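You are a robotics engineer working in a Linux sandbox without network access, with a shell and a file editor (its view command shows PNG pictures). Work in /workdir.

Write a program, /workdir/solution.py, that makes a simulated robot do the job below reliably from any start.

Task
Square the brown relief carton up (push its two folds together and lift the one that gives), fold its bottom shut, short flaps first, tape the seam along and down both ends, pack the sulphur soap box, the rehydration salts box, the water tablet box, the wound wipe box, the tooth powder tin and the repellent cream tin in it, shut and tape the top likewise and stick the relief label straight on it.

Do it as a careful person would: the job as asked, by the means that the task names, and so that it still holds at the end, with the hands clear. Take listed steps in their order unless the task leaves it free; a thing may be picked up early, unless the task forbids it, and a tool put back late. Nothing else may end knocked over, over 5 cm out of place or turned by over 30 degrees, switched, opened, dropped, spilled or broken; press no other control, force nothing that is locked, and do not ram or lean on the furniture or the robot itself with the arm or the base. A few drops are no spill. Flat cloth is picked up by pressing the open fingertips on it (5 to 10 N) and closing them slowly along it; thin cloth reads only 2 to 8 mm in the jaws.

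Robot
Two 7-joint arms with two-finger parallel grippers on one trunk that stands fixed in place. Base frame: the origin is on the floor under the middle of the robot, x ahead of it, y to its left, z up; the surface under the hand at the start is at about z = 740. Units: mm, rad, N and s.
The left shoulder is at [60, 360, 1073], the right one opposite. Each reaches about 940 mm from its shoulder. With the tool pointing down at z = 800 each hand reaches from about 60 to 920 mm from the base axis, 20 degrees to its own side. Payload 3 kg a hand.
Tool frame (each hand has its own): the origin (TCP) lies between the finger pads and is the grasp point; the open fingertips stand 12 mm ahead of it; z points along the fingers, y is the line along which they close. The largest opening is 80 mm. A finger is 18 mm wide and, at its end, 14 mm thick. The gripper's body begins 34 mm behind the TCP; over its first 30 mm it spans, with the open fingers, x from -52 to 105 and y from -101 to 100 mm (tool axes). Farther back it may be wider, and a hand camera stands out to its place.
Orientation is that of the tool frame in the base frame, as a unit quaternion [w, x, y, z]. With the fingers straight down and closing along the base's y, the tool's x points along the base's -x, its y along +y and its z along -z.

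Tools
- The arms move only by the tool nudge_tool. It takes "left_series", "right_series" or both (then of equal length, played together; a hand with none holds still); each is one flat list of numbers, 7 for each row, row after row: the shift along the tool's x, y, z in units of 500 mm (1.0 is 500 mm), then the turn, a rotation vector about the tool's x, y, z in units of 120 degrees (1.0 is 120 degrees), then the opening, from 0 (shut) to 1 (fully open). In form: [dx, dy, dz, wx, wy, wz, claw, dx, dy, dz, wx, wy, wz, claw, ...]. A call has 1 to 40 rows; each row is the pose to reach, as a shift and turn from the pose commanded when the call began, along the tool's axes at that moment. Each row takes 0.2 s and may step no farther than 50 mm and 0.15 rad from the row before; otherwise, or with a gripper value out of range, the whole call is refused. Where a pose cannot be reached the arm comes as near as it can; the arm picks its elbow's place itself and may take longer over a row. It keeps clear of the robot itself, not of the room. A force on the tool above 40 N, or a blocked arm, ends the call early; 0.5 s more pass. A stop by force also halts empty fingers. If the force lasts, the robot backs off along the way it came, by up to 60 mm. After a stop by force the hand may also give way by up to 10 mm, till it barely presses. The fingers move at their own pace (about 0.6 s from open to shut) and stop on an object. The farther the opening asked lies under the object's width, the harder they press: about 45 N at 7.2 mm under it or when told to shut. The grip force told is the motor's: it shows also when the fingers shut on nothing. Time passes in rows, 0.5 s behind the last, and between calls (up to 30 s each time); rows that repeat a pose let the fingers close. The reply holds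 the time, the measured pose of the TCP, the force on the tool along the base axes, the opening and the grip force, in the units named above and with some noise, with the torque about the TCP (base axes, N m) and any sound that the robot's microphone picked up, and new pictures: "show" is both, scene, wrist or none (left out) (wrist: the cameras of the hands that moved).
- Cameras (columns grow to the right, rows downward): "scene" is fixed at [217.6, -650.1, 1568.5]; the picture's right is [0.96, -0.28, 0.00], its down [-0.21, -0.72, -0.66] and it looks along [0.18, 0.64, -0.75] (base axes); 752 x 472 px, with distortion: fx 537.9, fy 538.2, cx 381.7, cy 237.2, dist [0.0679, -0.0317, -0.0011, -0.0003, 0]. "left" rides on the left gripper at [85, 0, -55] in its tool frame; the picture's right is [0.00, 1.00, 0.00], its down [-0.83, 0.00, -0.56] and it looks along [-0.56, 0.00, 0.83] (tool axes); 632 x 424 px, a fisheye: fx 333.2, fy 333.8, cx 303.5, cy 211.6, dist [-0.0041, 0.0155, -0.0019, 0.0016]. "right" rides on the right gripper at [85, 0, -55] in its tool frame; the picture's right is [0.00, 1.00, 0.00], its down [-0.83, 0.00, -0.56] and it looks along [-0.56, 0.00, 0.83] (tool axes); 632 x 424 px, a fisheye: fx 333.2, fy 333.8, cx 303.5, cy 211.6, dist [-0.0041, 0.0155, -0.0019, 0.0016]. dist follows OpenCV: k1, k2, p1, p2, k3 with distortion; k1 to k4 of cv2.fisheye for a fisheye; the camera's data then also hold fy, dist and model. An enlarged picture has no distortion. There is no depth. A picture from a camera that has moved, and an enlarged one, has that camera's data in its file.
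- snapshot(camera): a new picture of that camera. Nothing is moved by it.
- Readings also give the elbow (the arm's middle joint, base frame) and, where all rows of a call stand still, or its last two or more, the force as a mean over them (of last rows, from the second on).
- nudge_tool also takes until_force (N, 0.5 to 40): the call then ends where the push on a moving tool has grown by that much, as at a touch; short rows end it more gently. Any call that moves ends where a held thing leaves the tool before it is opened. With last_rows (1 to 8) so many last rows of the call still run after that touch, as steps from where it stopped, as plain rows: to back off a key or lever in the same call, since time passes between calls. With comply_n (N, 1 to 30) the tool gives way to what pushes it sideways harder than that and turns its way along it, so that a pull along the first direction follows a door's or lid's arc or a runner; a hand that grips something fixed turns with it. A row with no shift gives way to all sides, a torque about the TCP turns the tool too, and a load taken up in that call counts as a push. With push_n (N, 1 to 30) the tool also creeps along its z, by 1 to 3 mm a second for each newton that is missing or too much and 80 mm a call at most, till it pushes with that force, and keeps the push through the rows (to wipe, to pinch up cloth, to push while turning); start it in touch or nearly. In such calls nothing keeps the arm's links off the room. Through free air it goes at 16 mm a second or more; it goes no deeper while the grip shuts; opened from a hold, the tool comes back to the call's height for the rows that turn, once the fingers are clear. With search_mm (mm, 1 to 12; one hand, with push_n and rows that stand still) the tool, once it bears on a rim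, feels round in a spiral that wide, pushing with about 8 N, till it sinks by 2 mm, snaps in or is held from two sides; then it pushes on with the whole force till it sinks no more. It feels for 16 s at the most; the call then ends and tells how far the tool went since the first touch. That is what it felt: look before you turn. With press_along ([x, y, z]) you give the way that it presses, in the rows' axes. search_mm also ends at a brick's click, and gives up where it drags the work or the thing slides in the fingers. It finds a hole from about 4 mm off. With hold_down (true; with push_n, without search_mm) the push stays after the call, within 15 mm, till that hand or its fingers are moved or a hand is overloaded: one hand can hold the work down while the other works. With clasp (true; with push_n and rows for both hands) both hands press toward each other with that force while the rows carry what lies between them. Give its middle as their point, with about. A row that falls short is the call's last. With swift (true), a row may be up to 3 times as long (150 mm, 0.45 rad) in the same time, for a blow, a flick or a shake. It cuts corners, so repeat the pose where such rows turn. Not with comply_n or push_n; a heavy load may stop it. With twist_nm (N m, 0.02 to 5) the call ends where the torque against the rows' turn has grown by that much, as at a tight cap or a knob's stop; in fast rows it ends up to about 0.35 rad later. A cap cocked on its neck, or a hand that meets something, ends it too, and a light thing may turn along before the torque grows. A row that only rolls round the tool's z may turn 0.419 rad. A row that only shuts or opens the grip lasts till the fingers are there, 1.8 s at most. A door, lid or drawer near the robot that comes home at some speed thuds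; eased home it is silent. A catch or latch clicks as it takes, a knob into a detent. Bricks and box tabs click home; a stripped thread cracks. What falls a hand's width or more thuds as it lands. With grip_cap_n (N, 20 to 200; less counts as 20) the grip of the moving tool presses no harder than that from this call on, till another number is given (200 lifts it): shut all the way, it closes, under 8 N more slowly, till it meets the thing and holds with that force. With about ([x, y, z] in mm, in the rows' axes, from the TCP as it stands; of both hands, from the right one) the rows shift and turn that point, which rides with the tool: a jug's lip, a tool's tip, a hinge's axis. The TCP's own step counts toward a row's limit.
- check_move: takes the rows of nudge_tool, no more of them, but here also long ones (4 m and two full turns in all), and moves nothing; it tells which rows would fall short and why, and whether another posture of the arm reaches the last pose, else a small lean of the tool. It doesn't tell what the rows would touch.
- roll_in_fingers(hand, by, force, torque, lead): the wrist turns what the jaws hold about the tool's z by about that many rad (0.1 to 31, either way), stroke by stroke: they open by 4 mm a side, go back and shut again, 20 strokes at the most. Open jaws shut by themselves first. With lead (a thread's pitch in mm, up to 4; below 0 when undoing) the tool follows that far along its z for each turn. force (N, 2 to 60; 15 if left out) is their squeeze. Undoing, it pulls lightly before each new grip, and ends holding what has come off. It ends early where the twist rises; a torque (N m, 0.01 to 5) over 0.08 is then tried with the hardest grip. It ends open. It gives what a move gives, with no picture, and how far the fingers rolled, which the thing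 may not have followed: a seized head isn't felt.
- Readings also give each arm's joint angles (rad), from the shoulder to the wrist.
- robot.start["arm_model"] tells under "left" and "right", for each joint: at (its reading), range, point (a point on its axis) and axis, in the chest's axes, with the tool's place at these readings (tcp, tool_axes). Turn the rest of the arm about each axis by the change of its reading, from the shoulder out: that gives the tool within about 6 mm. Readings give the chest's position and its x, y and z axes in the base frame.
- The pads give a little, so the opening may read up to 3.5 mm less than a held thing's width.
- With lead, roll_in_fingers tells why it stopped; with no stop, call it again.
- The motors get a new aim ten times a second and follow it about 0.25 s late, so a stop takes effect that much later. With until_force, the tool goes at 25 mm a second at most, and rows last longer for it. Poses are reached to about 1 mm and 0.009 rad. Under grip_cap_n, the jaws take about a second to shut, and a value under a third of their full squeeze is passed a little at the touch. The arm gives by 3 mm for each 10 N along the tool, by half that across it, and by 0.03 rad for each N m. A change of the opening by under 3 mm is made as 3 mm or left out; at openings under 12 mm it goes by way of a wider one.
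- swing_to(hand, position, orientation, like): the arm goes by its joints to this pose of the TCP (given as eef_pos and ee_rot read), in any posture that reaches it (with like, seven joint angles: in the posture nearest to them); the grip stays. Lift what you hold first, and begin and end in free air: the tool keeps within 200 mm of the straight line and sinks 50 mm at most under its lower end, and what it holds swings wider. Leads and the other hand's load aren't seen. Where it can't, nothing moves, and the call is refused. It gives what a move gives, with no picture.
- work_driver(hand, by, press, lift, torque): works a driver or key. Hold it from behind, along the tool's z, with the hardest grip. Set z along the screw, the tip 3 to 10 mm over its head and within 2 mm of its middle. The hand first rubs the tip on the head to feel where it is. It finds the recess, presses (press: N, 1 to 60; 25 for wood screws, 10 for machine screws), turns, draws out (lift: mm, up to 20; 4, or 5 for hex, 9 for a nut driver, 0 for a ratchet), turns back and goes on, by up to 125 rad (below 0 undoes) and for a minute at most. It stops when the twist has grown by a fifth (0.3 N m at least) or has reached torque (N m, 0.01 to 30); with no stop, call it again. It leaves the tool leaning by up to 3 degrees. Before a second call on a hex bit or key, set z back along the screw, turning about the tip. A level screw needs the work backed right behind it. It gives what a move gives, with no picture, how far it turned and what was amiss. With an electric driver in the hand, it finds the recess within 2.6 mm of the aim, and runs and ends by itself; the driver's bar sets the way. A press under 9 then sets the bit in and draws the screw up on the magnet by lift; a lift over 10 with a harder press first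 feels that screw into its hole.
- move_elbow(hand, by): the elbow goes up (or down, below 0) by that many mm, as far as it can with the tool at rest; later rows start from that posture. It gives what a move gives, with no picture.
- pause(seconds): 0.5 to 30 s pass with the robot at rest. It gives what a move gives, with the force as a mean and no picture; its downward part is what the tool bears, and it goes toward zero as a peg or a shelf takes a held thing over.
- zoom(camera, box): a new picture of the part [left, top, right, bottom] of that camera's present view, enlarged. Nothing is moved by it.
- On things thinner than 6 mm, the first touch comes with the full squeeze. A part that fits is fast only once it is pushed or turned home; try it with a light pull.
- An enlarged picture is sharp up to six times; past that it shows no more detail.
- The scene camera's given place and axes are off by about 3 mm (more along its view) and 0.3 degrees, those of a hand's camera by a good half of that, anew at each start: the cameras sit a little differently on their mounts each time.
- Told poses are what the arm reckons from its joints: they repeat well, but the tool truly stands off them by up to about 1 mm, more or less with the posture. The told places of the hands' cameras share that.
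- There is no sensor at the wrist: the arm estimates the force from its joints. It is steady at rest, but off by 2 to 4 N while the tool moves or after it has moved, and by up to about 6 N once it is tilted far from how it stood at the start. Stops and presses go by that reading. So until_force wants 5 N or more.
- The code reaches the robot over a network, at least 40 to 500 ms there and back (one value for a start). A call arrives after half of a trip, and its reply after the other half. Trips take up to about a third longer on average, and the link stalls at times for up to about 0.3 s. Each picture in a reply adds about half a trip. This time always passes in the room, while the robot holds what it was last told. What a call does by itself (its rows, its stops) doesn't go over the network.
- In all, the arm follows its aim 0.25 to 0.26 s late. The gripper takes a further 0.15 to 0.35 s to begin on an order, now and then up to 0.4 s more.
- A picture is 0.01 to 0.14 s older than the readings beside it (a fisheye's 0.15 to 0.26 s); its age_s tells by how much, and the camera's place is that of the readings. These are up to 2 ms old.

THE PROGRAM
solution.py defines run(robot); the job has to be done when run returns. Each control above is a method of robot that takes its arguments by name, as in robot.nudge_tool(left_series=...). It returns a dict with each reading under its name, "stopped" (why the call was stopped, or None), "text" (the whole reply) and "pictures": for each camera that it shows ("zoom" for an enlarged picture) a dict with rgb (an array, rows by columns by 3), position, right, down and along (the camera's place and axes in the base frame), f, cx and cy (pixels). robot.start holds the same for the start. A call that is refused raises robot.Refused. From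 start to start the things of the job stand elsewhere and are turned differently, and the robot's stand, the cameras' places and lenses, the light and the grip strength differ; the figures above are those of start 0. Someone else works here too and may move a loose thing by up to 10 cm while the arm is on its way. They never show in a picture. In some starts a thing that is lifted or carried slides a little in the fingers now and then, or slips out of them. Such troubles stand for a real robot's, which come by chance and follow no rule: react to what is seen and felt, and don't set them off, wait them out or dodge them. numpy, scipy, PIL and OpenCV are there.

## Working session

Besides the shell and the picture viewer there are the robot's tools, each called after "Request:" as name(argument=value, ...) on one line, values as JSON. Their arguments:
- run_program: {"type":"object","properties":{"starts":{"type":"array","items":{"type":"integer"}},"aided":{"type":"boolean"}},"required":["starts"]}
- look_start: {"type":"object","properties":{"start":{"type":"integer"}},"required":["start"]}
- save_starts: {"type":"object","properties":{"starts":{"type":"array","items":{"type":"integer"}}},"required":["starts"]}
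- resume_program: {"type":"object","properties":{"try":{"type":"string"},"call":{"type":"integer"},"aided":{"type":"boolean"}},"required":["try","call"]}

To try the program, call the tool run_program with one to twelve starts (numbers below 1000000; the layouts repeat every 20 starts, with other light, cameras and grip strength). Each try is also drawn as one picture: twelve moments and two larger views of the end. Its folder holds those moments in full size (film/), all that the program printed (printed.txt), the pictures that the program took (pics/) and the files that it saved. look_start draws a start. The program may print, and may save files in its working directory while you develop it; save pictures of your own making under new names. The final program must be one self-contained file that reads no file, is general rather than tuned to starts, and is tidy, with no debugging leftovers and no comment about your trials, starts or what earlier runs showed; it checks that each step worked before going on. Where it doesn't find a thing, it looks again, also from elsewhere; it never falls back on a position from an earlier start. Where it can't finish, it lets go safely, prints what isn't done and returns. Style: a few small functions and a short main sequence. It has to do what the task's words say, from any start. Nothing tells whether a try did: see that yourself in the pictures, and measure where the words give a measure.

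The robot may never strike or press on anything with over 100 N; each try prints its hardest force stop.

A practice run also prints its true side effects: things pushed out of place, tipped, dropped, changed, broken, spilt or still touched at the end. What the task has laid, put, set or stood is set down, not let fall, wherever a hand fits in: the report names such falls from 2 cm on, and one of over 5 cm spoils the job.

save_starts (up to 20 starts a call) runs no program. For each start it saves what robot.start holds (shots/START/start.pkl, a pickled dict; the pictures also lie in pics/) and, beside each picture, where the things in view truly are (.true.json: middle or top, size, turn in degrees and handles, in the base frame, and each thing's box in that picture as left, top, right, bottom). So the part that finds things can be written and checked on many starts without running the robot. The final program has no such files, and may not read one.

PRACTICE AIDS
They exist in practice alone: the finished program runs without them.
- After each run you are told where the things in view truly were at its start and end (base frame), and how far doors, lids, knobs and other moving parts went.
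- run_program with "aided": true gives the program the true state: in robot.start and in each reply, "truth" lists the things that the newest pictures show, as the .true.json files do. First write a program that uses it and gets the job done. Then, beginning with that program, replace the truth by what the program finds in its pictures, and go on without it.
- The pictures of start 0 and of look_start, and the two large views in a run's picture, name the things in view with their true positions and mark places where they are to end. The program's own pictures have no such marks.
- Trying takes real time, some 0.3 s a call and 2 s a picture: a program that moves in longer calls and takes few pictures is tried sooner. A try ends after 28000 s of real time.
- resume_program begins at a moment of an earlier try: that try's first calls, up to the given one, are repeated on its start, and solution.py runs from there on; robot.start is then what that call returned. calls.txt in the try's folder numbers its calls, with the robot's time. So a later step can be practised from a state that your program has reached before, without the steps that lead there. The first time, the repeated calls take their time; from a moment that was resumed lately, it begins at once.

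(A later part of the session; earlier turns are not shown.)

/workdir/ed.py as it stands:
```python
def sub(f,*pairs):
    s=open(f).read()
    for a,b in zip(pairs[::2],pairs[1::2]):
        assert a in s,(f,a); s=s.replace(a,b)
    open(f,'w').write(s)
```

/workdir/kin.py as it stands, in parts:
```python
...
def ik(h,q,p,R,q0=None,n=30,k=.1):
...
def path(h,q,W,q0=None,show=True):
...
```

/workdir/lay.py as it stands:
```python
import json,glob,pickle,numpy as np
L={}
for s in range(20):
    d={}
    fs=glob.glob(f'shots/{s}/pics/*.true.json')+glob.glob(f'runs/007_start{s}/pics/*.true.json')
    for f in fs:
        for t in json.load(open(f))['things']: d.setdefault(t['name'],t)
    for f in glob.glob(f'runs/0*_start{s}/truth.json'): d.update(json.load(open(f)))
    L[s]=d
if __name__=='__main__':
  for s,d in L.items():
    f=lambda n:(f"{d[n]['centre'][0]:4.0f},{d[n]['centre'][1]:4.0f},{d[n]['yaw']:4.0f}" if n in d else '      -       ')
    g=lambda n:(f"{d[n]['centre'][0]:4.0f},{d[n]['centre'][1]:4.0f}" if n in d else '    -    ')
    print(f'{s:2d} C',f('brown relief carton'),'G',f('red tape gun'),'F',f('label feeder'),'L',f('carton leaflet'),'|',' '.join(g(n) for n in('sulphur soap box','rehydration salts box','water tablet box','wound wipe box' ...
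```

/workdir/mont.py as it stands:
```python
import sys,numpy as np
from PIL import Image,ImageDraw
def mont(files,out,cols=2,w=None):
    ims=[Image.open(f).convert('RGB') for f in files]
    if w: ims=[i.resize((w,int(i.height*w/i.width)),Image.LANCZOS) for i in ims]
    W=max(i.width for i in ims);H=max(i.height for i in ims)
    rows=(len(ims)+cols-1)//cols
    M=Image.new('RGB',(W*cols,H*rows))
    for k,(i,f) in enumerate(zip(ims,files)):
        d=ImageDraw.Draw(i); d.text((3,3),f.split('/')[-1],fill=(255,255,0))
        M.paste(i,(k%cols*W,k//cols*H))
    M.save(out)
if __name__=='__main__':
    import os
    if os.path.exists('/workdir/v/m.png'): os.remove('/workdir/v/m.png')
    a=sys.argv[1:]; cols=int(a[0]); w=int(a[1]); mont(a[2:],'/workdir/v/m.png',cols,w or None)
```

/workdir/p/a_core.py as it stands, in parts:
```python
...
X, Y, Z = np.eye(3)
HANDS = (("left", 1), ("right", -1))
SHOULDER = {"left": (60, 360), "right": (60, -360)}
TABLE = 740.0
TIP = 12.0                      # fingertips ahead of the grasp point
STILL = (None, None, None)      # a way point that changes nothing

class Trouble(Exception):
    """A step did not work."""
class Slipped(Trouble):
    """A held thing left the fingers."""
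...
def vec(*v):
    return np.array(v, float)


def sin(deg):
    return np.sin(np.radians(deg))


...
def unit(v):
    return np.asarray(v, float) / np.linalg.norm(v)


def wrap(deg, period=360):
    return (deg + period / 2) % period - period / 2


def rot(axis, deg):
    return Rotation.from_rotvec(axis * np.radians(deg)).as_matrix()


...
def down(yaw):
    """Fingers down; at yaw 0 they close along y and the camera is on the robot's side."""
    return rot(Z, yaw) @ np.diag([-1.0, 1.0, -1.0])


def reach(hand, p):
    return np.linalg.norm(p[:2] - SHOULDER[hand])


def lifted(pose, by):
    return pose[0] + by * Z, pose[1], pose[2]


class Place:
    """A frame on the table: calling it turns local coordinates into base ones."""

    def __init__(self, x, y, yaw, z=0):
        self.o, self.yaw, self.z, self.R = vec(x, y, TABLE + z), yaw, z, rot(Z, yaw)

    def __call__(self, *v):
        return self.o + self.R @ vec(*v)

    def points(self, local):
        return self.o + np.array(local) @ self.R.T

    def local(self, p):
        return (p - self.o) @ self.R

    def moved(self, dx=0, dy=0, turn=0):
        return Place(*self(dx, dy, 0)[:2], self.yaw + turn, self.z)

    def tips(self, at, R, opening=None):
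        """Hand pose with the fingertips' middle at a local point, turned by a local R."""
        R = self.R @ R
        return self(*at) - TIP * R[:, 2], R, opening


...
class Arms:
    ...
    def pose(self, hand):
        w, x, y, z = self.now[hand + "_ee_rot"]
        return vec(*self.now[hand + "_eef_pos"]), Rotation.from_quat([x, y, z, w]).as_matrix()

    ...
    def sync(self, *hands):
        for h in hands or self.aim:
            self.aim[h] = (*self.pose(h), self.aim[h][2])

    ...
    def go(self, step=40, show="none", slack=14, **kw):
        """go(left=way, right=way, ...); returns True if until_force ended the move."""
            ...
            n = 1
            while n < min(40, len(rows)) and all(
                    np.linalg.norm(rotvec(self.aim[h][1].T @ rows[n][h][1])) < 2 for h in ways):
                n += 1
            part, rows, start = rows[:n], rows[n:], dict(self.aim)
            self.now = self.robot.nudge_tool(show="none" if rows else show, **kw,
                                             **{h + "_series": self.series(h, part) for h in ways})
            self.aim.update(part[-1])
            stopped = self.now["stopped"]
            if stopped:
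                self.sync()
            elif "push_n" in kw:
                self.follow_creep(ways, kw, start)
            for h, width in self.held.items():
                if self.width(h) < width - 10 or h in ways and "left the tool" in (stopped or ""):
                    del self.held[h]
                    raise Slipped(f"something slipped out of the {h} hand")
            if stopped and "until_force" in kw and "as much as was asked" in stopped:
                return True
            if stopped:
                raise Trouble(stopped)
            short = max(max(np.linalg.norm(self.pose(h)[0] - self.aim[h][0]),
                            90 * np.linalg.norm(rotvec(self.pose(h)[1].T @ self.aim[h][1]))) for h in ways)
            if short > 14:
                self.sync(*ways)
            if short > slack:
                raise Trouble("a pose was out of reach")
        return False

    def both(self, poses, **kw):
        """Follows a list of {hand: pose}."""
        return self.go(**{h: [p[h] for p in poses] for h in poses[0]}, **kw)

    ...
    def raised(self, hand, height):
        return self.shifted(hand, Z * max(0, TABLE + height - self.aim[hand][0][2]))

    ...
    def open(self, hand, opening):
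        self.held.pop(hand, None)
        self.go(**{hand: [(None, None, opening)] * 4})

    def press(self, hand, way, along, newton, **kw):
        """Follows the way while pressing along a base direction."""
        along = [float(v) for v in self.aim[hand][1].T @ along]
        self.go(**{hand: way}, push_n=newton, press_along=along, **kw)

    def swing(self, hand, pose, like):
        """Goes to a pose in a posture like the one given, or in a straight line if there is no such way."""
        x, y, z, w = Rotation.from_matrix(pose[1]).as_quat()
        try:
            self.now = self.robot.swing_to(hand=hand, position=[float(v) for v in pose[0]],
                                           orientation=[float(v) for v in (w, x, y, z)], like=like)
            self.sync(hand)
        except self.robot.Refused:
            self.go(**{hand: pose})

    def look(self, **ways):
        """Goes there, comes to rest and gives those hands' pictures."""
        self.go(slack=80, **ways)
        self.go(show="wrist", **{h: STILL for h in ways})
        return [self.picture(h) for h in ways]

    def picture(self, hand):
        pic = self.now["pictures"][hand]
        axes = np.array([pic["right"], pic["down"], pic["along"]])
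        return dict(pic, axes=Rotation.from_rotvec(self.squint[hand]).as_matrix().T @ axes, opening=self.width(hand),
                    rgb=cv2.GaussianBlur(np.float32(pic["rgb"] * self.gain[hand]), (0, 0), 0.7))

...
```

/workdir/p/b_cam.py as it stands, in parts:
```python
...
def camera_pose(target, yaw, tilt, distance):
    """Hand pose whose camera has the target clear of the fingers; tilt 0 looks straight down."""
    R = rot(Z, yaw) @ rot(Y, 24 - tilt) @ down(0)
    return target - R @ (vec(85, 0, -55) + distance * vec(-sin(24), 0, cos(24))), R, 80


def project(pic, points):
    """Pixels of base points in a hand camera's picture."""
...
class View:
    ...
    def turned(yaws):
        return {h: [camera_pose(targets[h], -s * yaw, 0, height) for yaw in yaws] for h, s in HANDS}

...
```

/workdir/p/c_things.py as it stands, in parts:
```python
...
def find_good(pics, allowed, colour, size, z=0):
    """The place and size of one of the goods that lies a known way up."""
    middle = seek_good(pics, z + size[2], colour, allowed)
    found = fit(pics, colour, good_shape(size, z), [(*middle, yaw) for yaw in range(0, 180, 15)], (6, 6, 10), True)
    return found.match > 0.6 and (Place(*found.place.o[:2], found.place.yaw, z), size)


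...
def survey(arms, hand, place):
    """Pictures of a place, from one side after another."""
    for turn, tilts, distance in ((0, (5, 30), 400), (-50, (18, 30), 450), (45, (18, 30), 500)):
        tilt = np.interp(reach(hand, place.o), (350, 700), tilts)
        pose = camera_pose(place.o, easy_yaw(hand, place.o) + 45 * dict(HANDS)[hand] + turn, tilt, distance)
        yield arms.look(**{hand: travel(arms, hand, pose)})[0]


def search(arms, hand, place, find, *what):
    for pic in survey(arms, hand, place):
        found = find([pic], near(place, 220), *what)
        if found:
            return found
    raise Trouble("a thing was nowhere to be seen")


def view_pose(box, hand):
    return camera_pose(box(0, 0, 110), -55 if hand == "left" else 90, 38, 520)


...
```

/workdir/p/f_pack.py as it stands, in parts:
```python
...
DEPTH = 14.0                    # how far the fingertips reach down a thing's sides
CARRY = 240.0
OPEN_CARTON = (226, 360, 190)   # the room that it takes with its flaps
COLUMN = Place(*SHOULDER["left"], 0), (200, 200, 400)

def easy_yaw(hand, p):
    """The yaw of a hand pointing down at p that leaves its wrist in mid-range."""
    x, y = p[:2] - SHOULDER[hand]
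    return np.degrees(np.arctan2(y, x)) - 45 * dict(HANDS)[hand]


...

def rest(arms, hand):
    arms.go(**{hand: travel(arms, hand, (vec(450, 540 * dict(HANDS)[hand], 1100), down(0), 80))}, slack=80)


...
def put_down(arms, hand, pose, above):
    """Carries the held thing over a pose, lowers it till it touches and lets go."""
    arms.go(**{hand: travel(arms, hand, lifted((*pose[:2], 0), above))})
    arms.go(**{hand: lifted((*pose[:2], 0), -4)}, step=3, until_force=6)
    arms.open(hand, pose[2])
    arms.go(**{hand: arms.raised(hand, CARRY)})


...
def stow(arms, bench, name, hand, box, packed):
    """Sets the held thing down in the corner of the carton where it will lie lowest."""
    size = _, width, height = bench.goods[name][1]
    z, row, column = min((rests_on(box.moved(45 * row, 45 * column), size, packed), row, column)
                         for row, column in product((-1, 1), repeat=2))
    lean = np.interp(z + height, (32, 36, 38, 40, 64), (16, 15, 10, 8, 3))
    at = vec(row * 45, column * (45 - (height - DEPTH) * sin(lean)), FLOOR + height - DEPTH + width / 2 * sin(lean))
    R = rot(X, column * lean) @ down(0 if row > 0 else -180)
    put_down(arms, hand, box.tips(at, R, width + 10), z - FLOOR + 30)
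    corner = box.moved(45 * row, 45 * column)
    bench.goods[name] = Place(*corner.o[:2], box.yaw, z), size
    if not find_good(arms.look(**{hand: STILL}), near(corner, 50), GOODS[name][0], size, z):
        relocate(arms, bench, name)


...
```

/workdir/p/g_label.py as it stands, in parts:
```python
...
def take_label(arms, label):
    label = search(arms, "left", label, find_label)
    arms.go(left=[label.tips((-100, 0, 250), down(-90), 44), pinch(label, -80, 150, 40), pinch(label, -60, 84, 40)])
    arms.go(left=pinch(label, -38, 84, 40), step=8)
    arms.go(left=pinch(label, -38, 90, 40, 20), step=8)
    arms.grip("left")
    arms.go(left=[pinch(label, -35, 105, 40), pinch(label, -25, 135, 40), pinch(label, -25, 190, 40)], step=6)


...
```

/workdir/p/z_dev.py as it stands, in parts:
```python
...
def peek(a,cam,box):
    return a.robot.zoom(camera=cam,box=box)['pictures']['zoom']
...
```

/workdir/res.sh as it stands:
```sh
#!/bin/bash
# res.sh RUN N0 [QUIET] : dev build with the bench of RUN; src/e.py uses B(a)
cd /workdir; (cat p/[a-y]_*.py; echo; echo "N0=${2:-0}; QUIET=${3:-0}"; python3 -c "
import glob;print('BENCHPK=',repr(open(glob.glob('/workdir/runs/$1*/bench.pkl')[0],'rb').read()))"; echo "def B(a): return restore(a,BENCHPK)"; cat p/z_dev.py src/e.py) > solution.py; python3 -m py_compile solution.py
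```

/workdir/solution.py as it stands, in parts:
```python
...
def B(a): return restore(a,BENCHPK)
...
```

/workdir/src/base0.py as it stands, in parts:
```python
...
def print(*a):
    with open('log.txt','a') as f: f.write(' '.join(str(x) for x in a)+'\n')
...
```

```bash
cd /workdir && grep edges runs/097_start2/short.txt; tail -n 22 runs/097_start2/log.txt | cut -c1-200; python3 mont.py 2 750 runs/097_start2/film/11*.png runs/097_start8/film/11*.png; grep edges runs/097_start8/short.txt; tail -n 8 runs/097_start8/log.txt | cut -c1-250
```

```text
edges 372.0 -964.0 308.0 798.0 open (487,-255,0.0) park (572,-765,0.0) spot (502,-255,33.0) worth 11
> relocate @160 wound wipe box
161[536] l[510,205,1057] F[-2,-1,-1] q[0.2,-0.1,0.1,2.2,0.0,1.2,-0.0] 
162[536] l[510,205,1057] F[-2,-1,-1] q[0.2,-0.1,0.1,2.2,0.0,1.2,-0.0] 
163[540] l[511,282,1096] F[-1,-1,-1] q[0.3,-0.3,-0.1,2.3,-0.0,1.1,-1.0] 
164[541] l[511,282,1096] F[-1,-1,-1] q[0.3,-0.3,-0.1,2.3,-0.0,1.1,-1.0] 
165[545] l[442,142,1142] F[-1,0,0] q[0.1,-0.4,0.3,2.3,0.1,1.3,0.9] 
166[546] l[442,142,1142] F[-1,0,0] q[0.1,-0.4,0.3,2.3,0.1,1.3,0.9] 
  fit@166 wipe (615,197,83.4) [-6] 0.92 6835 | [623,195,755] y-90 t0
  fit@166 wipe (625,195,90.3) [-2] 0.97 9341 | [623,195,755] y-90 t0
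  fit@166 wipe (620,196,89.1) [-3] 0.95 7850 | [623,195,755] y-90 t0
167[551] l[614,192,988] F[-1,0,0] q[0.1,0.2,0.2,2.1,-0.0,0.9,-1.1] 
168[553] l[623,194,857] F[-1,0,-1] q[0.1,0.4,0.2,2.1,-0.1,0.6,-1.2] 
169[554] l[623,194,857] F[-1,0,-1] q[0.1,0.4,0.2,2.1,-0.1,0.6,-1.2] 
  fit@169 wipe (623,195,89.6)  0.99 | [623,195,755] y-90 t0
170[556] l[620,195,793] F[-2,0,0] q[0.1,0.6,0.1,2.1,-0.1,0.5,-1.2] 
171[558] l[622,195,767] F[-1,0,-1] q[0.2,0.6,0.1,2.0,-0.2,0.5,-1.2] 
172[560] l[621,195,767] F[-1,0,-1] w48.5 q[0.2,0.6,0.1,2.0,-0.2,0.5,-1.2] 
> stow @172 wound wipe box left
173[566] l[496,-314,811] F[-1,0,0] w48.5 q[0.8,1.1,0.4,1.1,-0.4,0.8,-1.3] 
174[570] l[498,-320,794] F[0,0,2] w48.5 q[0.8,1.2,0.3,1.1,-0.4,0.8,-1.3] in row 12 (left hand): the arm was blocked (forearm on something outside); the commanded pose is now the measured one
   174 TEXT ['the left forearm leant on something, up to 44 N', 'hardest press of base, trunk or arm so far: 44 N']
TROUBLE 174 stopped in row 12 (left hand): the arm was blocked (forearm on something outside); the commanded pose is now the measured one ['pack:1111', 'stow:1090', 'put_down:1027']
edges 220.0 -964.0 308.0 670.0 open (390,-276,0.0) park (420,-786,0.0) spot (370,-316,33.0) worth 58
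78[286] l[242,-132,1226] F[2,-1,-1] q[1.0,-0.3,0.2,2.0,-0.0,1.1,0.3] r[369,-540,1227] F[1,-1,-1] q[1.0,-1.3,-0.8,2.1,-0.6,1.9,-1.3] 
79[287] l[242,-132,1226] F[1,-1,-1] q[1.0,-0.3,0.2,2.0,-0.0,1.2,0.3] r[369,-539,1227] F[1,0,0] q[1.0,-1.3,-0.8,2.1,-0.6,1.9,-1.3] 
  fit@79 carton (371,-315,34.2) [0, 55, 98, 53, 94] 0.95 | C[316,-236,881] y-146 t90 I[370,-316,921] fbf 53 kbf 53 kw 90 lbf 90 lw 90 rbf 89 rw 90
> flatten @79
80[291] l[209,-185,1148] F[1,-1,0] q[0.9,-0.1,0.5,2.1,-0.4,0.9,1.2] r[462,-341,1123] F[1,-1,0] q[1.8,-1.3,-1.1,2.1,-0.9,2.1,-2.5] 
81[293] l[212,-202,1079] F[2,-1,1] q[0.9,0.0,0.5,2.1,-0.6,0.9,1.5] r[456,-293,1071] F[1,-1,0] q[1.9,-1.3,-1.1,2.2,-0.9,2.1,-2.6] 
   81 TEXT ['left hand out of reach, approached as far as the arm can: row 4 (row 4: the arm would meet the other arm; short by 10.0 mm and 0.0 rad)']
TROUBLE 81 a pose was out of reach ['tape_shut:896', 'flatten:838']
```

View /workdir/v/m.png

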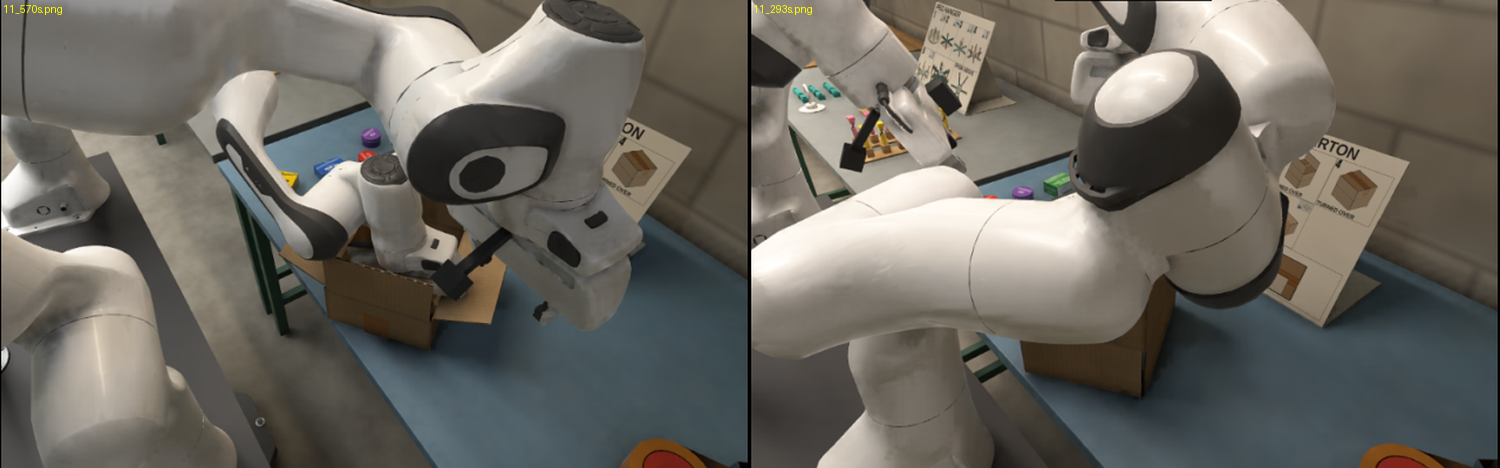

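```bash
cd /workdir && cat kin.py | head -60; python3 - <<'E'
import pickle,numpy as np
s=pickle.load(open('shots/0/start.pkl','rb'))
m=s['arm_model']['left']
print({k:(v if k!='joints' else None) for k,v in m.items()} if isinstance(m,dict) else m)
for j in m['joints']: print(j)
E
grep -h -A3 "> stow" runs/097_start[09]/log.txt runs/097_start11/log.txt runs/093_start1/log.txt | grep -E "^> stow|changed by" | sed -E 's/ F\[[^]]*\]//g' | cut -c1-90
```

```text
import numpy as np, pickle
from scipy.spatial.transform import Rotation as Rot
from devlib import *
S=pickle.load(open('/workdir/shots/3/start.pkl','rb')); M=S['arm_model']; CH=A(S['chest position'])
def rod(a,t):
    K=A([[0,-a[2],a[1]],[a[2],0,-a[0]],[-a[1],a[0],0]]); return np.eye(3)+np.sin(t)*K+(1-np.cos(t))*K@K
def fk(h,q):
    m=M[h]; R=np.eye(3); t=np.zeros(3); P=[];Ax=[]
    for i in range(7):
        a=unit(m['axis'][i]); p=A(m['point'][i]); P.append(R@p+t+CH); Ax.append(R@a)
        Q=rod(a,q[i]-m['at'][i]); t=t+R@(p-Q@p); R=R@Q
    return R@A(m['tcp'])+t+CH,R@A(m['tool_axes']).T,A(P),A(Ax)
def ik(h,q,p,R,q0=None,n=30,k=.1):
    q=A(q,float); lo,hi=A(M[h]['range']).T
    for _ in range(n):
        c,Rc,P,Ax=fk(h,q); e=np.r_[(p-c)/300,Rot.from_matrix(R@Rc.T).as_rotvec()]
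        J=np.vstack([np.cross(Ax,c-P).T/300,Ax.T]); Ji=J.T@np.linalg.inv(J@J.T+1e-3*np.eye(6))
        d=Ji@e
        if q0 is not None: d+=(np.eye(7)-np.linalg.pinv(J)@J)@(A(q0)-q)*k
        q=np.clip(q+np.clip(d,-.3,.3),lo,hi)
    c,Rc,P,Ax=fk(h,q)
    return q,np.linalg.norm(p-c),Rot.from_matrix(R@Rc.T).magnitude(),P
def path(h,q,W,q0=None,show=True):
    p,R=fk(h,q)[:2]; lo,hi=A(M[h]['range']).T
    for p1,R1 in W:
        p1=A(p1,float); rv=Rot.from_matrix(R.T@R1).as_rotvec(); m=int(max(1,np.linalg.norm(p1-p)/40,np.linalg.norm(rv)/.15))
        for j in range(1,m+1): q,e,er,P=ik(h,q,p+(p1-p)*j/m,R@Rot.from_rotvec(rv*j/m).as_matrix(),q0,n=4 if j<m else 12)
        p,R=p1,R1
        if show: print(h[0],p1.round(),'q',q.round(2),'marg',np.minimum(q-lo,hi-q).min().round(2),'err',round(e),round(er,2),'elb',P[3].round(),'wr',P[4].round())
    return q
{'at': [0.09704, -0.28327, 0.13666, 2.60944, 0.05236, 0.81332, 0.19234], 'range': [[-2.86234, 2.86234], [-1.72788, 1.72788], [-2.86234, 2.86234], [0.10472, 3.03687], [-2.86234, 2.86234], [-0.57596, 3.12414], [-3.64774, 2.07694]], 'point': [[60.0, 360.0, 0.0], [60.0, 360.0, 0.0], [-27.9, 368.6, 303.4], [49.1, 349.8, 326.2], [377.8, 281.4, 122.4], [377.8, 281.4, 122.4], [464.2, 264.6, 15.4]], 'axis': [[0.0, 0.0, -1.0], [0.0969, 0.9953, 0.0], [0.2782, -0.0271, -0.9601], [0.2261, 0.9734, 0.0381], [-0.7134, 0.1389, 0.6869], [0.1911, 0.9816, 0.0], [-0.0003, 0.0001, 1.0]], 'slides': [False, False, False, False, False, False, False], 'tcp': [464.2, 264.6, -84.6], 'tool_axes': [[-1.0, -0.0001, -0.0003], [-0.0001, 1.0, -0.0001], [0.0003, -0.0001, -1.0]]}
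> stow @138 sulphur soap box right
140[495] r[463,-193,785] w47.9 q[0.5,0.3,-0.2,2.5,-0.8,0.3,-2.6] in row 12 (right hand): t
> stow @149 wound wipe box right
151[522] r[421,-130,792] w48.5 q[0.4,0.3,0.2,2.6,0.5,0.3,-3.7] in row 9 (right hand): the 
> stow @171 rehydration salts box left
173[581] l[542,-146,794] w46.6 q[0.9,0.8,-0.1,1.7,0.2,0.5,1.3] in row 9 (left hand): the f
> stow @191 water tablet box left
193[635] l[495,-80,784] w40.7 q[0.7,0.8,0.1,1.7,-0.1,1.0,1.5] in row 10 (left hand): the f
> stow @202 tooth powder tin left
204[663] l[493,-75,799] w45.4 q[0.7,0.6,0.1,1.9,-0.1,0.7,1.5] in row 15 (left hand): the f
> stow @213 repellent cream tin left
215[692] l[468,-200,799] w48.9 q[0.7,0.8,0.3,1.7,-0.3,0.6,-1.4] in row 15 (left hand): the
> stow @162 wound wipe box left
164[534] l[484,-295,792] w48.5 q[0.9,1.0,0.1,1.3,-0.1,0.7,-1.5] in row 10 (left hand): the
> stow @173 sulphur soap box left
175[562] l[439,-228,785] w47.5 q[0.9,1.0,0.1,1.2,-0.1,1.2,-1.5] in row 11 (left hand): the
> stow @184 water tablet box left
187[592] l[558,-243,782] w40.8 q[1.0,1.0,-0.1,1.4,0.2,0.5,1.3] in row 12 (left hand): the 
> stow @206 rehydration salts box left
208[640] l[514,-176,797] w46.8 q[0.8,0.9,0.1,1.4,-0.1,1.0,1.5] in row 8 (left hand): the f
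> stow @217 tooth powder tin left
219[667] l[560,-247,800] w45.2 q[0.8,1.1,0.1,1.1,-0.1,0.9,1.5] in row 15 (left hand): the 
> stow @228 repellent cream tin left
230[694] l[436,-223,807] w49.0 q[0.6,0.9,0.5,1.5,-0.5,0.9,-1.3] in row 12 (left hand): the
> stow @138 rehydration salts box left
140[464] l[453,-321,798] w46.6 q[1.0,1.1,0.1,1.2,-0.1,0.8,-1.4] in row 8 (left hand): the 
> stow @149 sulphur soap box left
151[488] l[407,-257,784] w47.7 q[0.9,1.1,0.2,1.1,-0.1,1.3,-1.4] in row 12 (left hand): the
> stow @169 wound wipe box left
172[538] l[526,-268,797] w48.5 q[0.8,1.0,0.1,1.3,-0.2,0.7,1.6] in row 7 (left hand): the f
> stow @192 water tablet box right
195[599] r[478,-205,783] w40.7 q[0.4,0.4,-0.1,2.4,0.7,0.5,-0.9] in row 11 (right hand): th
> stow @205 repellent cream tin left
207[627] l[477,-200,804] w49.2 q[0.9,0.8,-0.0,1.5,0.0,0.9,1.5] in row 12 (left hand): the 
> stow @230 tooth powder tin left
232[688] l[404,-253,805] w45.1 q[0.8,0.9,0.3,1.5,-0.3,0.9,-1.3] in row 14 (left hand): the
> stow @138 left rehydration salts box
140[470] l[452,-330,794] w46.8 in row 10 (left hand): the force on the tool changed by as 
> stow @149 right sulphur soap box
151[500] r[482,-212,787] w47.9 in row 10 (right hand): the force on the tool changed by as
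> stow @159 left water tablet box
161[527] l[405,-262,784] w40.9 in row 11 (left hand): the force on the tool changed by as 
> stow @169 left wound wipe box
171[553] l[526,-276,792] w48.8 in row 9 (left hand): the force on the tool changed by as m
> stow @190 left tooth powder tin
192[612] l[403,-258,811] w45.1 in row 11 (left hand): the force on the tool changed by as 
> stow @199 left repellent cream tin
201[636] l[479,-206,803] w48.8 in row 12 (left hand): the force on the tool changed by as Traceback (most recent call last):
  File "<stdin>", line 5, in <module>
KeyError: 'joints'
```

```bash
cd /workdir && for r in 097_start11 097_start0 097_start9 093_start1; do echo $r; grep "fit@8 label" runs/$r/log.txt; sed -n '/> take_label/,/> lay_label/p' runs/$r/log.txt | cut -c1-150; done; ls runs/097_start11/pics | tail -4; grep -n "slip\|label" t_find.py | head
```

```text
097_start11
> take_label @305
306[924] l[473,96,1049] F[-2,0,-3] q[-0.5,-0.2,1.0,2.2,0.2,1.1,-0.1] 
307[924] l[473,96,1049] F[-2,0,-3] q[-0.5,-0.2,1.0,2.2,0.2,1.1,-0.1] 
  fit@307 relief label (516,66,0.4)  0.64 | [516,66,815] y-90 t0
308[930] l[447,66,824] F[0,0,-3] q[-1.1,-1.0,2.1,2.7,0.1,-0.4,-0.3] 
309[931] l[469,66,825] F[0,-1,-1] q[-1.2,-1.0,2.1,2.6,0.1,-0.4,-0.3] 
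310[932] l[468,66,831] F[0,-1,-2] q[-1.2,-1.0,2.1,2.6,0.1,-0.4,-0.3] 
311[934] l[472,66,836] F[2,0,4] w0.4 q[-1.2,-1.0,2.1,2.6,0.1,-0.4,-0.3] in row 1 (left hand): the force on the tool passed its limit at 40 N (the read
TROUBLE 311 stopped in row 1 (left hand): the force on the tool passed its limit at 40 N (the readings are from after the stop); the commanded pose is
097_start0
> take_label @288
289[943] l[506,176,1057] F[-1,2,0] q[0.3,-0.1,0.0,2.2,-0.0,1.2,0.0] 
290[944] l[506,176,1057] F[-1,2,0] q[0.3,-0.1,0.0,2.2,-0.0,1.2,0.0] 
  fit@290 relief label (541,164,-11.4)  0.79 | [541,164,815] y-101 t0
291[951] l[474,177,832] F[-2,1,2] q[2.2,-0.7,-1.9,2.7,-2.6,0.8,0.7] 
292[953] l[496,173,832] F[-1,1,1] q[2.2,-0.7,-2.0,2.6,-2.6,0.8,0.6] 
293[954] l[497,173,838] F[-2,1,2] q[2.2,-0.7,-1.9,2.6,-2.6,0.8,0.6] 
294[956] l[496,173,841] F[-2,2,12] w0.0 q[2.2,-0.7,-1.9,2.6,-2.6,0.8,0.6] 
295[961] l[509,169,938] F[-1,1,0] w0.0 q[1.8,-0.5,-1.5,2.6,-2.3,0.6,0.5] 
> lay_label @295
097_start9
> take_label @303
304[936] l[542,108,1044] F[-1,0,-1] q[-1.0,0.5,1.6,2.1,-0.6,1.1,0.4] 
305[937] l[542,107,1044] F[-1,0,-1] q[-1.0,0.5,1.6,2.1,-0.6,1.1,0.4] 
  fit@305 relief label (616,67,0.5)  0.26 | [616,66,815] y-90 t0
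306[940] l[590,186,1083] F[-2,-1,0] q[-1.1,0.8,1.7,2.0,-0.8,1.3,-0.5] 
307[941] l[590,186,1083] F[-2,-1,0] q[-1.1,0.8,1.7,2.0,-0.8,1.3,-0.5] 
  fit@307 relief label (615,67,-0.2)  0.72 | [616,66,815] y-90 t0
308[945] l[546,67,827] F[1,-2,-2] q[-0.4,0.7,1.0,2.3,-2.3,1.0,0.7] 
309[946] l[568,67,826] F[0,0,-1] q[-0.4,0.8,1.0,2.3,-2.3,0.9,0.7] 
310[948] l[568,68,832] F[0,-2,-1] q[-0.4,0.8,1.0,2.3,-2.3,0.9,0.7] 
311[950] l[571,68,835] F[7,-4,5] w0.5 q[-0.4,0.8,1.0,2.3,-2.3,0.9,0.7] 
312[954] l[580,68,932] F[2,-1,-1] w0.2 q[-0.6,0.5,1.2,2.3,-2.0,0.8,0.5] 
> lay_label @312
093_start1
> take_label @272
273[868] l[428,80,1054] F[0,-1,2] 
274[869] l[428,80,1054] F[0,-1,2] 
  fit@274 relief label (454,59,8.3)  0.80 | [453,59,815] y-82 t0
275[874] l[384,49,827] F[-2,-1,4] 
276[875] l[406,53,827] F[-2,0,3] 
277[876] l[403,52,834] F[-6,0,4] 
278[878] l[404,51,838] F[-7,0,16] w0.9 
279[882] l[419,56,933] F[0,-2,0] w0.3 
> lay_label @279
350_left.json
350_left.png
355_scene.json
355_scene.png
7:def label_shape(p): return [block(p,(-55,55),(-45.5,45.5),(75,))]
27:    g,_,m=fit([l],'white',label_shape,[(*h,a) for a in range(-40,41,10)],(8,8,5))
28:    out+=" L"+(err(g,T['relief label'],90) if 'relief label' in T else ' '*12)+f" {m:.2f}|"
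```

```bash
cd /workdir && cat > t_lab.py <<'E'
from kin import *
import numpy as np
exec(open('p/a_core.py').read().split('# ---------------------------------------------------------------- motion')[0])
def pinch(label, x, z, pitch): return label.tips((x, 0, z), rot(Y, pitch - 90) @ down(-90))[:2]
import glob,json
for lab,box in (((454,59,8),(470,-260)),((640,122,7),(510,-200)),((541,164,-11),(480,-140)),((516,66,0),(370,-316)),((440,40,-12),(370,-316)),((700,60,-12),(560,-255))):
    L=Place(*lab); Bx=Place(*box,-22).moved(0,46)
    p,R=pinch(L,-80,150,40); az=np.arctan2(p[1]-360,p[0]-60)
    like=[-az,.2,0,2.4,-1.8,.9,.5]
    q,e,er,P=ik('left',like,p,R,like,n=100)
    print(lab,q.round(2),round(e),'elb',P[3].round())
    path('left',q,[pinch(L,-38,84,40),pinch(L,-25,190,40),pinch(Bx,-6,226,42),pinch(Bx,-31,124,42)])
E
python3 t_lab.py
```

```text
(454, 59, 8) [ 0.89  0.01  0.09  2.66 -1.58  0.76  0.93] 0 elb [ 107.  290. 1388.]
l [407.  52. 832.] q [ 0.84  0.26  0.04  2.54 -1.81  0.74  1.12] marg 0.5 err 0 0.0 elb [ 164.  239. 1358.] wr [ 295.   76. 1025.]
l [420.  54. 938.] q [ 0.81 -0.04  0.03  2.6  -1.57  0.69  0.77] marg 0.43 err 0 0.0 elb [ 105.  309. 1392.] wr [ 293.  100. 1118.]
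l [ 473. -212.  974.] q [ 0.85  0.42  0.11  1.9  -1.45  0.45  0.24] marg 1.02 err 0 0.0 elb [ 187.  201. 1328.] wr [ 376.  -80. 1128.]
l [ 450. -202.  872.] q [ 0.92  0.57  0.06  1.9  -1.74  0.46  0.59] marg 1.03 err 0 0.0 elb [ 201.  167. 1295.] wr [ 365.  -89. 1047.]
(640, 122, 7) [ 0.44  0.22  0.07  2.36 -1.95  0.52  0.86] 0 elb [ 193.  291. 1363.]
l [593. 116. 832.] q [ 0.42  0.45  0.05  2.2  -2.11  0.54  1.  ] marg 0.75 err 0 0.0 elb [ 253.  270. 1321.] wr [ 477.  150. 1021.]
l [606. 118. 938.] q [ 0.41  0.23  0.02  2.24 -1.84  0.43  0.67] marg 0.8 err 0 0.0 elb [ 199.  298. 1362.] wr [ 475.  171. 1113.]
l [ 513. -152.  974.] q [ 0.62  0.37  0.23  1.98 -1.59  0.38  0.27] marg 0.96 err 0 0.0 elb [ 204.  235. 1338.] wr [ 417.  -21. 1130.]
l [ 490. -142.  872.] q [ 0.67  0.52  0.2   1.98 -1.94  0.44  0.65] marg 0.92 err 0 0.0 elb [ 228.  205. 1306.] wr [ 407.  -33. 1050.]
(541, 164, -11) [ 0.47 -0.05 -0.05  2.69 -2.66  0.4   1.28] 0 elb [ 122.  333. 1392.]
l [495. 173. 832.] q [ 0.49  0.24 -0.06  2.53 -2.78  0.52  1.42] marg 0.08 err 0 0.0 elb [ 199.  291. 1360.] wr [ 396.  205. 1031.]
l [507. 171. 938.] q [ 0.49 -0.02 -0.12  2.51 -2.59  0.26  1.15] marg 0.27 err 0 0.0 elb [ 133.  333. 1390.] wr [ 409.  226. 1132.]
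l [483. -92. 974.] q [ 0.71  0.21  0.07  2.18 -1.73  0.31  0.43] marg 0.86 err 0 0.0 elb [ 167.  260. 1365.] wr [ 394.   31. 1140.]
l [460. -82. 872.] q [ 0.74  0.38  0.09  2.18 -2.11  0.41  0.85] marg 0.76 err 0 0.0 elb [ 198.  224. 1336.] wr [ 380.   12. 1060.]
(516, 66, 0) [ 0.71  0.05  0.05  2.6  -1.91  0.6   0.95] 0 elb [ 131.  294. 1385.]
l [469.  66. 832.] q [ 0.68  0.3   0.02  2.45 -2.11  0.62  1.13] marg 0.59 err 0 0.0 elb [ 193.  249. 1350.] wr [ 361.  104. 1026.]
l [482.  66. 938.] q [ 0.67  0.04 -0.01  2.5  -1.85  0.5   0.77] marg 0.54 err 0 0.0 elb [ 134.  303. 1386.] wr [ 363.  129. 1118.]
l [ 373. -268.  974.] q [ 0.94  0.43  0.25  1.89 -1.4   0.65  0.3 ] marg 1.15 err 0 0.0 elb [ 164.  183. 1327.] wr [ 278. -139. 1132.]
l [ 350. -258.  872.] q [ 1.01  0.58  0.21  1.9  -1.62  0.65  0.57] marg 1.14 err 0 0.0 elb [ 175.  148. 1293.] wr [ 265. -144. 1046.]
(440, 40, -12) [ 0.86 -0.08  0.02  2.75 -2.05  0.56  1.03] 0 elb [  97.  315. 1394.]
l [394.  50. 832.] q [ 0.85  0.21 -0.02  2.59 -2.27  0.62  1.24] marg 0.44 err 0 0.0 elb [ 159.  250. 1364.] wr [ 297.  100. 1028.]
l [407.  47. 938.] q [ 0.82 -0.09 -0.06  2.64 -2.01  0.46  0.85] marg 0.4 err 0 0.0 elb [ 101.  323. 1395.] wr [ 305.  128. 1121.]
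l [ 373. -268.  974.] q [ 1.03  0.42  0.15  1.89 -1.37  0.61  0.29] marg 1.15 err 0 0.0 elb [ 155.  179. 1328.] wr [ 278. -138. 1131.]
l [ 350. -258.  872.] q [ 1.09  0.57  0.11  1.9  -1.58  0.61  0.57] marg 1.14 err 0 0.0 elb [ 163.  143. 1294.] wr [ 265. -144. 1046.]
(700, 60, -12) [ 0.23  0.39  0.2   2.1  -2.35  0.3   0.88] 0 elb [ 246.  299. 1335.]
l [654.  70. 832.] q [ 0.22  0.62  0.21  1.91 -2.43  0.35  0.92] marg 0.43 err 0 0.0 elb [ 300.  288. 1282.] wr [ 554.  146. 1018.]
l [667.  67. 938.] q [ 0.29  0.43  0.1   1.93 -2.1   0.18  0.62] marg 0.76 err 0 0.0 elb [ 256.  293. 1325.] wr [ 558.  164. 1110.]
l [ 563. -207.  974.] q [ 0.61  0.57  0.27  1.71 -1.45  0.43  0.07] marg 1.01 err 0 0.0 elb [ 242.  206. 1296.] wr [ 458.  -69. 1117.]
l [ 540. -197.  872.] q [ 0.69  0.69  0.18  1.72 -1.75  0.42  0.42] marg 0.99 err 0 0.0 elb [ 254.  180. 1264.] wr [ 450.  -74. 1037.]
```

```bash
cd /workdir && rm -rf p_bak3 && cp -r p p_bak3 && cat > /tmp/e1.py <<'E'
from ed import sub
sub('p/a_core.py',
'''def lifted(pose, by):
    return pose[0] + by * Z, pose[1], pose[2]
''','''def lifted(pose, by):
    return pose[0] + by * Z, pose[1], pose[2]


def azimuth(hand, p):
    x, y = p[:2] - SHOULDER[hand]
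    return np.degrees(np.arctan2(y, x))


def twist(hand, pose):
    """How far from mid-range the wrist of a hand pointing down is turned."""
    yaw = np.degrees(np.arctan2(-pose[1][0, 1], pose[1][1, 1]))
    return wrap(yaw - azimuth(hand, pose[0]) + 45 * SIDE[hand])


def elbow_up(hand, pose):
    """Roughly the joint angles of an arm that has its hand pointing down and its elbow on top."""
    return np.radians([-SIDE[hand] * azimuth(hand, pose[0]), 10, 0, 120, 0, 60, SIDE[hand] * twist(hand, pose) - 45])
''',
'''HANDS = (("left", 1), ("right", -1))
''','''SIDE = {"left": 1, "right": -1}
HANDS = SIDE.items()
''',
'''STILL = (None''','''CARRY = 270.0                   # a height that clears everything on the bench
STILL = (None''',
'''            for h, width in self.held.items():
                if self.width(h) < width - 10 or h in ways and "left the tool" in (stopped or ""):
                    del self.held[h]
                    raise Slipped(f"something slipped out of the {h} hand")
            if stopped and "until_force" in kw and "as much as was asked" in stopped:
                return True
            if stopped:
                raise Trouble(stopped)
''','''            if self.touched():
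                return True
''',
'''    def both(self, poses, **kw):''','''    def touched(self):
        """Whether the last move ended at an awaited touch; anything else that ended it is trouble."""
        stopped = self.now["stopped"] or ""
        for h, width in self.held.items():
            if self.width(h) < width - 10 or "left the tool" in stopped:
                del self.held[h]
                raise Slipped(f"something slipped out of the {h} hand")
        if stopped and "as much as was asked" not in stopped:
            raise Trouble(stopped)
        return bool(stopped)

    def both(self, poses, **kw):''',
'''            stopped = self.now["stopped"]
            if stopped:
                self.sync()''','''            if self.now["stopped"]:
                self.sync()''',
'''    def swing(self, hand, pose, like):
        """Goes to a pose in a posture like the one given, or in a straight line if there is no such way."""
        x, y, z, w = Rotation.from_matrix(pose[1]).as_quat()
        try:
            self.now = self.robot.swing_to(hand=hand, position=[float(v) for v in pose[0]],
                                           orientation=[float(v) for v in (w, x, y, z)], like=like)
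            self.sync(hand)
        except self.robot.Refused:
            self.go(**{hand: pose})

    def look(self, **ways):
        """Goes there, comes to rest and gives those hands' pictures."""
        self.go(slack=80, **ways)
        self.go(show="wrist", **{h: STILL for h in ways})
        return [self.picture(h) for h in ways]
''','''    def swing(self, hand, pose, like=None):
        """Goes to a pose in a posture like the one given, or in a straight line if there is no such way."""
        x, y, z, w = Rotation.from_matrix(pose[1]).as_quat()
        try:
            self.now = self.robot.swing_to(hand=hand, position=floats(pose[0]), orientation=floats((w, x, y, z)),
                                           like=floats(like or elbow_up(hand, pose)))
        except self.robot.Refused:
            self.go(**{hand: pose}, slack=80)
        self.sync(hand)
        self.touched()

    def travel(self, hand, pose):
        """Takes the hand over everything on the bench to a pose."""
        above = vec(*pose[0][:2], max(pose[0][2], TABLE + CARRY))
        above[:2] -= unit(above[:2] - SHOULDER[hand]) * max(0, reach(hand, above) - 750)
        self.go(**{hand: self.raised(hand, CARRY)}, slack=80)
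        self.swing(hand, (above, *pose[1:]))
        self.go(**{hand: pose}, slack=80)

    def look(self, *hands):
        """Comes to rest and gives those hands' pictures."""
        self.go(show="wrist", **{h: STILL for h in hands})
        self.sync(*hands)
        return [self.picture(h) for h in hands]

    def look_from(self, **ways):
        self.go(slack=80, **ways)
        return self.look(*ways)
''',
'''def sin(deg):''','''def floats(values):
    return [float(v) for v in values]


def sin(deg):''',
'''        along = [float(v) for v in self.aim[hand][1].T @ along]
        self.go(**{hand: way}, push_n=newton, press_along=along, **kw)''','''        self.go(**{hand: way}, push_n=newton, press_along=floats(self.aim[hand][1].T @ along), **kw)''')
for f in 'b_cam c_things d_carton e_tape f_pack g_label'.split():
    s=open(f'p/{f}.py').read(); open(f'p/{f}.py','w').write(s.replace('arms.look(','arms.look_from('))
sub('p/c_things.py',
'''        pose = camera_pose(place.o, easy_yaw(hand, place.o) + 45 * dict(HANDS)[hand] + turn, tilt, distance)
        yield arms.look_from(**{hand: travel(arms, hand, pose)})[0]''','''        arms.travel(hand, camera_pose(place.o, azimuth(hand, place.o) + turn, tilt, distance))
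        yield arms.look(hand)[0]''',
'''    return arms.look_from(**{h: [arms.raised(h, 350), view_pose(box, h)] for h, _ in HANDS})
''','''    arms.go(slack=80, **{h: [arms.raised(h, 350), view_pose(box, h)] for h in SIDE})
    for h in SIDE:
        if abs(arms.now[h + "_joint angles"][2]) > 0.6:
            arms.swing(h, arms.aim[h])
    return arms.look(*SIDE)
''')
s=open('p/f_pack.py').read()
a=s.index('def easy_yaw'); b=s.index('def rest(')
open('p/f_pack.py','w').write(s[:a]+s[b:])
sub('p/f_pack.py','CARRY = 240.0\n','',
'''    arms.go(**{hand: travel(arms, hand, (vec(450, 540 * dict(HANDS)[hand], 1100), down(0), 80))}, slack=80)''',
'''    arms.travel(hand, (vec(450, 540 * SIDE[hand], 1100), down(0), 80))''',
'''        pics = arms.look_from(**{hand: travel(arms, hand, lifted(was.tips(*grasp), 90))})
        found = find_good(pics,''','''        arms.travel(hand, lifted(was.tips(*grasp), 90))
        found = find_good(arms.look(hand),''',
'''    arms.go(**{hand: travel(arms, hand, lifted((*pose[:2], 0), above))})''','''    arms.travel(hand, lifted((*pose[:2], 0), above))''',
'''    arms.go(**{hand: arms.raised(hand, CARRY)})''','''    arms.go(**{hand: arms.raised(hand, 240)}, slack=80)''',
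'''    """Sets the held thing down in the corner of the carton where it will lie lowest."""''',
'''    """Sets the held thing down where it will lie lowest, in one of the three corners that the arm has room for."""''',
'''for row, column in product((-1, 1), repeat=2))''','''for row, column in ((-1, SIDE[hand]), (1, -1), (1, 1)))''',
'arms.look_from(**{hand: STILL})','arms.look(hand)')
sub('p/g_label.py',
'''    arms.go(left=[label.tips((-100, 0, 250), down(-90), 44), pinch(label, -80, 150, 40), pinch(label, -60, 84, 40)])
''','''    arms.swing("left", pinch(label, -90, 220, 40), [.3, .3, .6, 2.4, -2, .8, .8])
    arms.go(left=[pinch(label, -80, 150, 40, 44), pinch(label, -60, 84, 40)])
''')
sub('p/a_core.py','like=floats(like or elbow_up(hand, pose))','like=floats(like or elbow_up(hand, pose))')
E
python3 /tmp/e1.py && cat > src/e.py <<'E'
def main(a):
    b=B(a)
    label = search(a, "left", b.label, find_label)
    a.swing("left", pinch(label, -90, 220, 40), [.3, .3, .6, 2.4, -2, .8, .8])
    a.go(left=[pinch(label, -80, 150, 40, 44), pinch(label, -60, 84, 40)])
    a.go(right=camera_pose(label(-45,0,80),90,65,230),slack=80)
    def pic(n):
        p=a.look("right")[0]; u,v=project(p,label(-45,0,84)); a.sync()
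        z=peek(a,"right",[int(u-70),int(v-50),int(u+70),int(v+50)]); cv2.imwrite(f'z_{n}.jpg',z['rgb'][...,::-1])
    a.go(left=pinch(label, -38, 84, 40), step=8); pic(0)
    a.go(left=pinch(label, -38, 90, 40, 20), step=8); pic(1)
    for n,o in enumerate((12,0)):
        a.go(left=[(None,None,o)]*4); pic(2+n)
    a.go(left=[pinch(label, -35, 105, 40)], step=6); pic(4)
    a.go(left=[pinch(label, -25, 135, 40), pinch(label, -25, 190, 40)], step=6)
E
./res.sh 097_start11 305; grep -n "look_from\|dict(HANDS)" p/*.py | cut -c1-140
```

```text
p/a_core.py:258:    def look_from(self, **ways):
p/b_cam.py:86:    for (h, _), pic in zip(HANDS, arms.look_from(**turned((0, 60, 120, 180)))):
p/b_cam.py:89:    for (h, _), first, second in zip(HANDS, arms.look_from(**turned((120, 60, 0))), backward):
p/c_things.py:170:        pics += arms.look_from(left=camera_pose(vec(self.front + 300, self.left - 150, TABLE), 0, 24, 560),
p/e_tape.py:15:        seen = find_gun(arms.look_from(right=[gun_grip(gun, 200, 60), gun_grip(gun, 70)]), near(gun, 150))
p/e_tape.py:108:    pics = arms.look_from(right=camera_pose(box(0, 0, crease), 130, 0, 340)) + arms.look_from(right=view_pose(box, "right"))
p/e_tape.py:114:    pics = arms.look_from(**{h: [arms.raised(h, 350), camera_pose(box(s * 90, 0, crease - 30), box.yaw - 50 - s * 88, 42, 40
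```

Request:
resume_program(try="097_start11", call=305, aided=true)

```text
start 11: the program ran to its end; ended at 954 s after 23 calls; force stops 0; side effects: relief label is still touched; picture: runs/099_start11/film.png
truly, at the start (base frame, mm): brown relief carton middle [376.0, -173.0, 742.0], turned -92.0 degrees; sulphur soap box middle [291.0, 48.0, 754.0], turned -173.0 degrees; brown relief carton inside top [336.0, -172.0, 838.0], turned -92.0 degrees; rehydration salts box middle [373.0, 207.0, 756.0], turned 99.0 degrees; water tablet box middle [249.0, 248.0, 752.0], turned 87.0 degrees; wound wipe box middle [373.0, 17.0, 755.0], turned 89.0 degrees; tooth powder tin middle [618.0, 247.0, 757.0], turned 124.0 degrees; repellent cream tin middle [496.0, 250.0, 754.0], turned 163.0 degrees; relief label middle [516.0, 66.0, 815.0], turned -90.0 degrees; brown relief carton left top flap middle [466.0, -160.0, 749.0], turned to 0.0 degrees (shut 90.0, open 0.0); brown relief carton front top flap middle [470.0, -176.0, 742.0], turned to 0.0 degrees (shut 90.0, open 0.0); brown relief carton left wall middle [376.0, -158.0, 749.0], turned to 2.0 degrees (shut 90.0, open 0.0); label feeder middle [544.0, 66.0, 777.0], turned -90.0 degrees; carton leaflet middle [757.0, -230.0, 873.0], turned -90.0 degrees; brown relief carton left bottom flap middle [286.0, -155.0, 749.0], turned to 0.0 degrees (shut 90.0, open 0.0); brown relief carton front bottom flap middle [282.0, -170.0, 742.0], turned to 0.0 degrees (shut 90.0, open 0.0)
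truly, at the end (base frame, mm): brown relief carton middle [464.0, -157.0, 787.0], turned -15.0 degrees; relief label middle [517.0, 66.0, 898.0], turned -90.0 degrees; label feeder middle [544.0, 66.0, 777.0], turned -90.0 degrees; brown relief carton front top flap middle [451.0, -203.0, 833.0], turned to 90.2 degrees (shut 90.0, open 0.0); brown relief carton left top flap middle [376.0, -233.0, 829.0], turned to 90.0 degrees (shut 90.0, open 0.0); brown relief carton left wall middle [330.0, -220.0, 787.0], turned to 90.3 degrees (shut 90.0, open 0.0); brown relief carton back top flap middle [424.0, -297.0, 833.0], turned to 90.0 degrees (shut 90.0, open 0.0); brown relief carton back wall middle [412.0, -343.0, 787.0], turned to 89.7 degrees (shut 90.0, open 0.0); carton leaflet middle [757.0, -230.0, 873.0], turned -90.0 degrees
truly, parts that move: brown relief carton left top flap turns from 90 (shut) to 0 (open) degrees: 0 at the start, 0 to 101.8 on the way, 90 at the end; brown relief carton front top flap turns from 90 (shut) to 0 (open) degrees: 0 at the start, -99.8 to 90.8 on the way, 90.2 at the end; brown relief carton left wall turns from 90 (shut) to 0 (open) degrees: 2 at the start, 2 to 135 on the way, 90.3 at the end; brown relief carton left bottom flap turns from 90 (shut) to 0 (open) degrees: 0 at the start, 0 to 146.9 on the way, 89.8 at the end; brown relief carton front bottom flap turns from 90 (shut) to 0 (open) degrees: 0 at the start, -0.1 to 90.3 on the way, 90 at the end; brown relief carton back wall turns from 90 (shut) to 0 (open) degrees: 178 at the start, 45 to 178 on the way, 89.7 at the end; brown relief carton back top flap turns from 90 (shut) to 0 (open) degrees: 0 at the start, -98.3 to 90.2 on the way, 90 at the end;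 brown relief carton back bottom flap turns from 90 (shut) to 0 (open) degrees: 0 at the start, 0 to 90.3 on the way, 90 at the end
```

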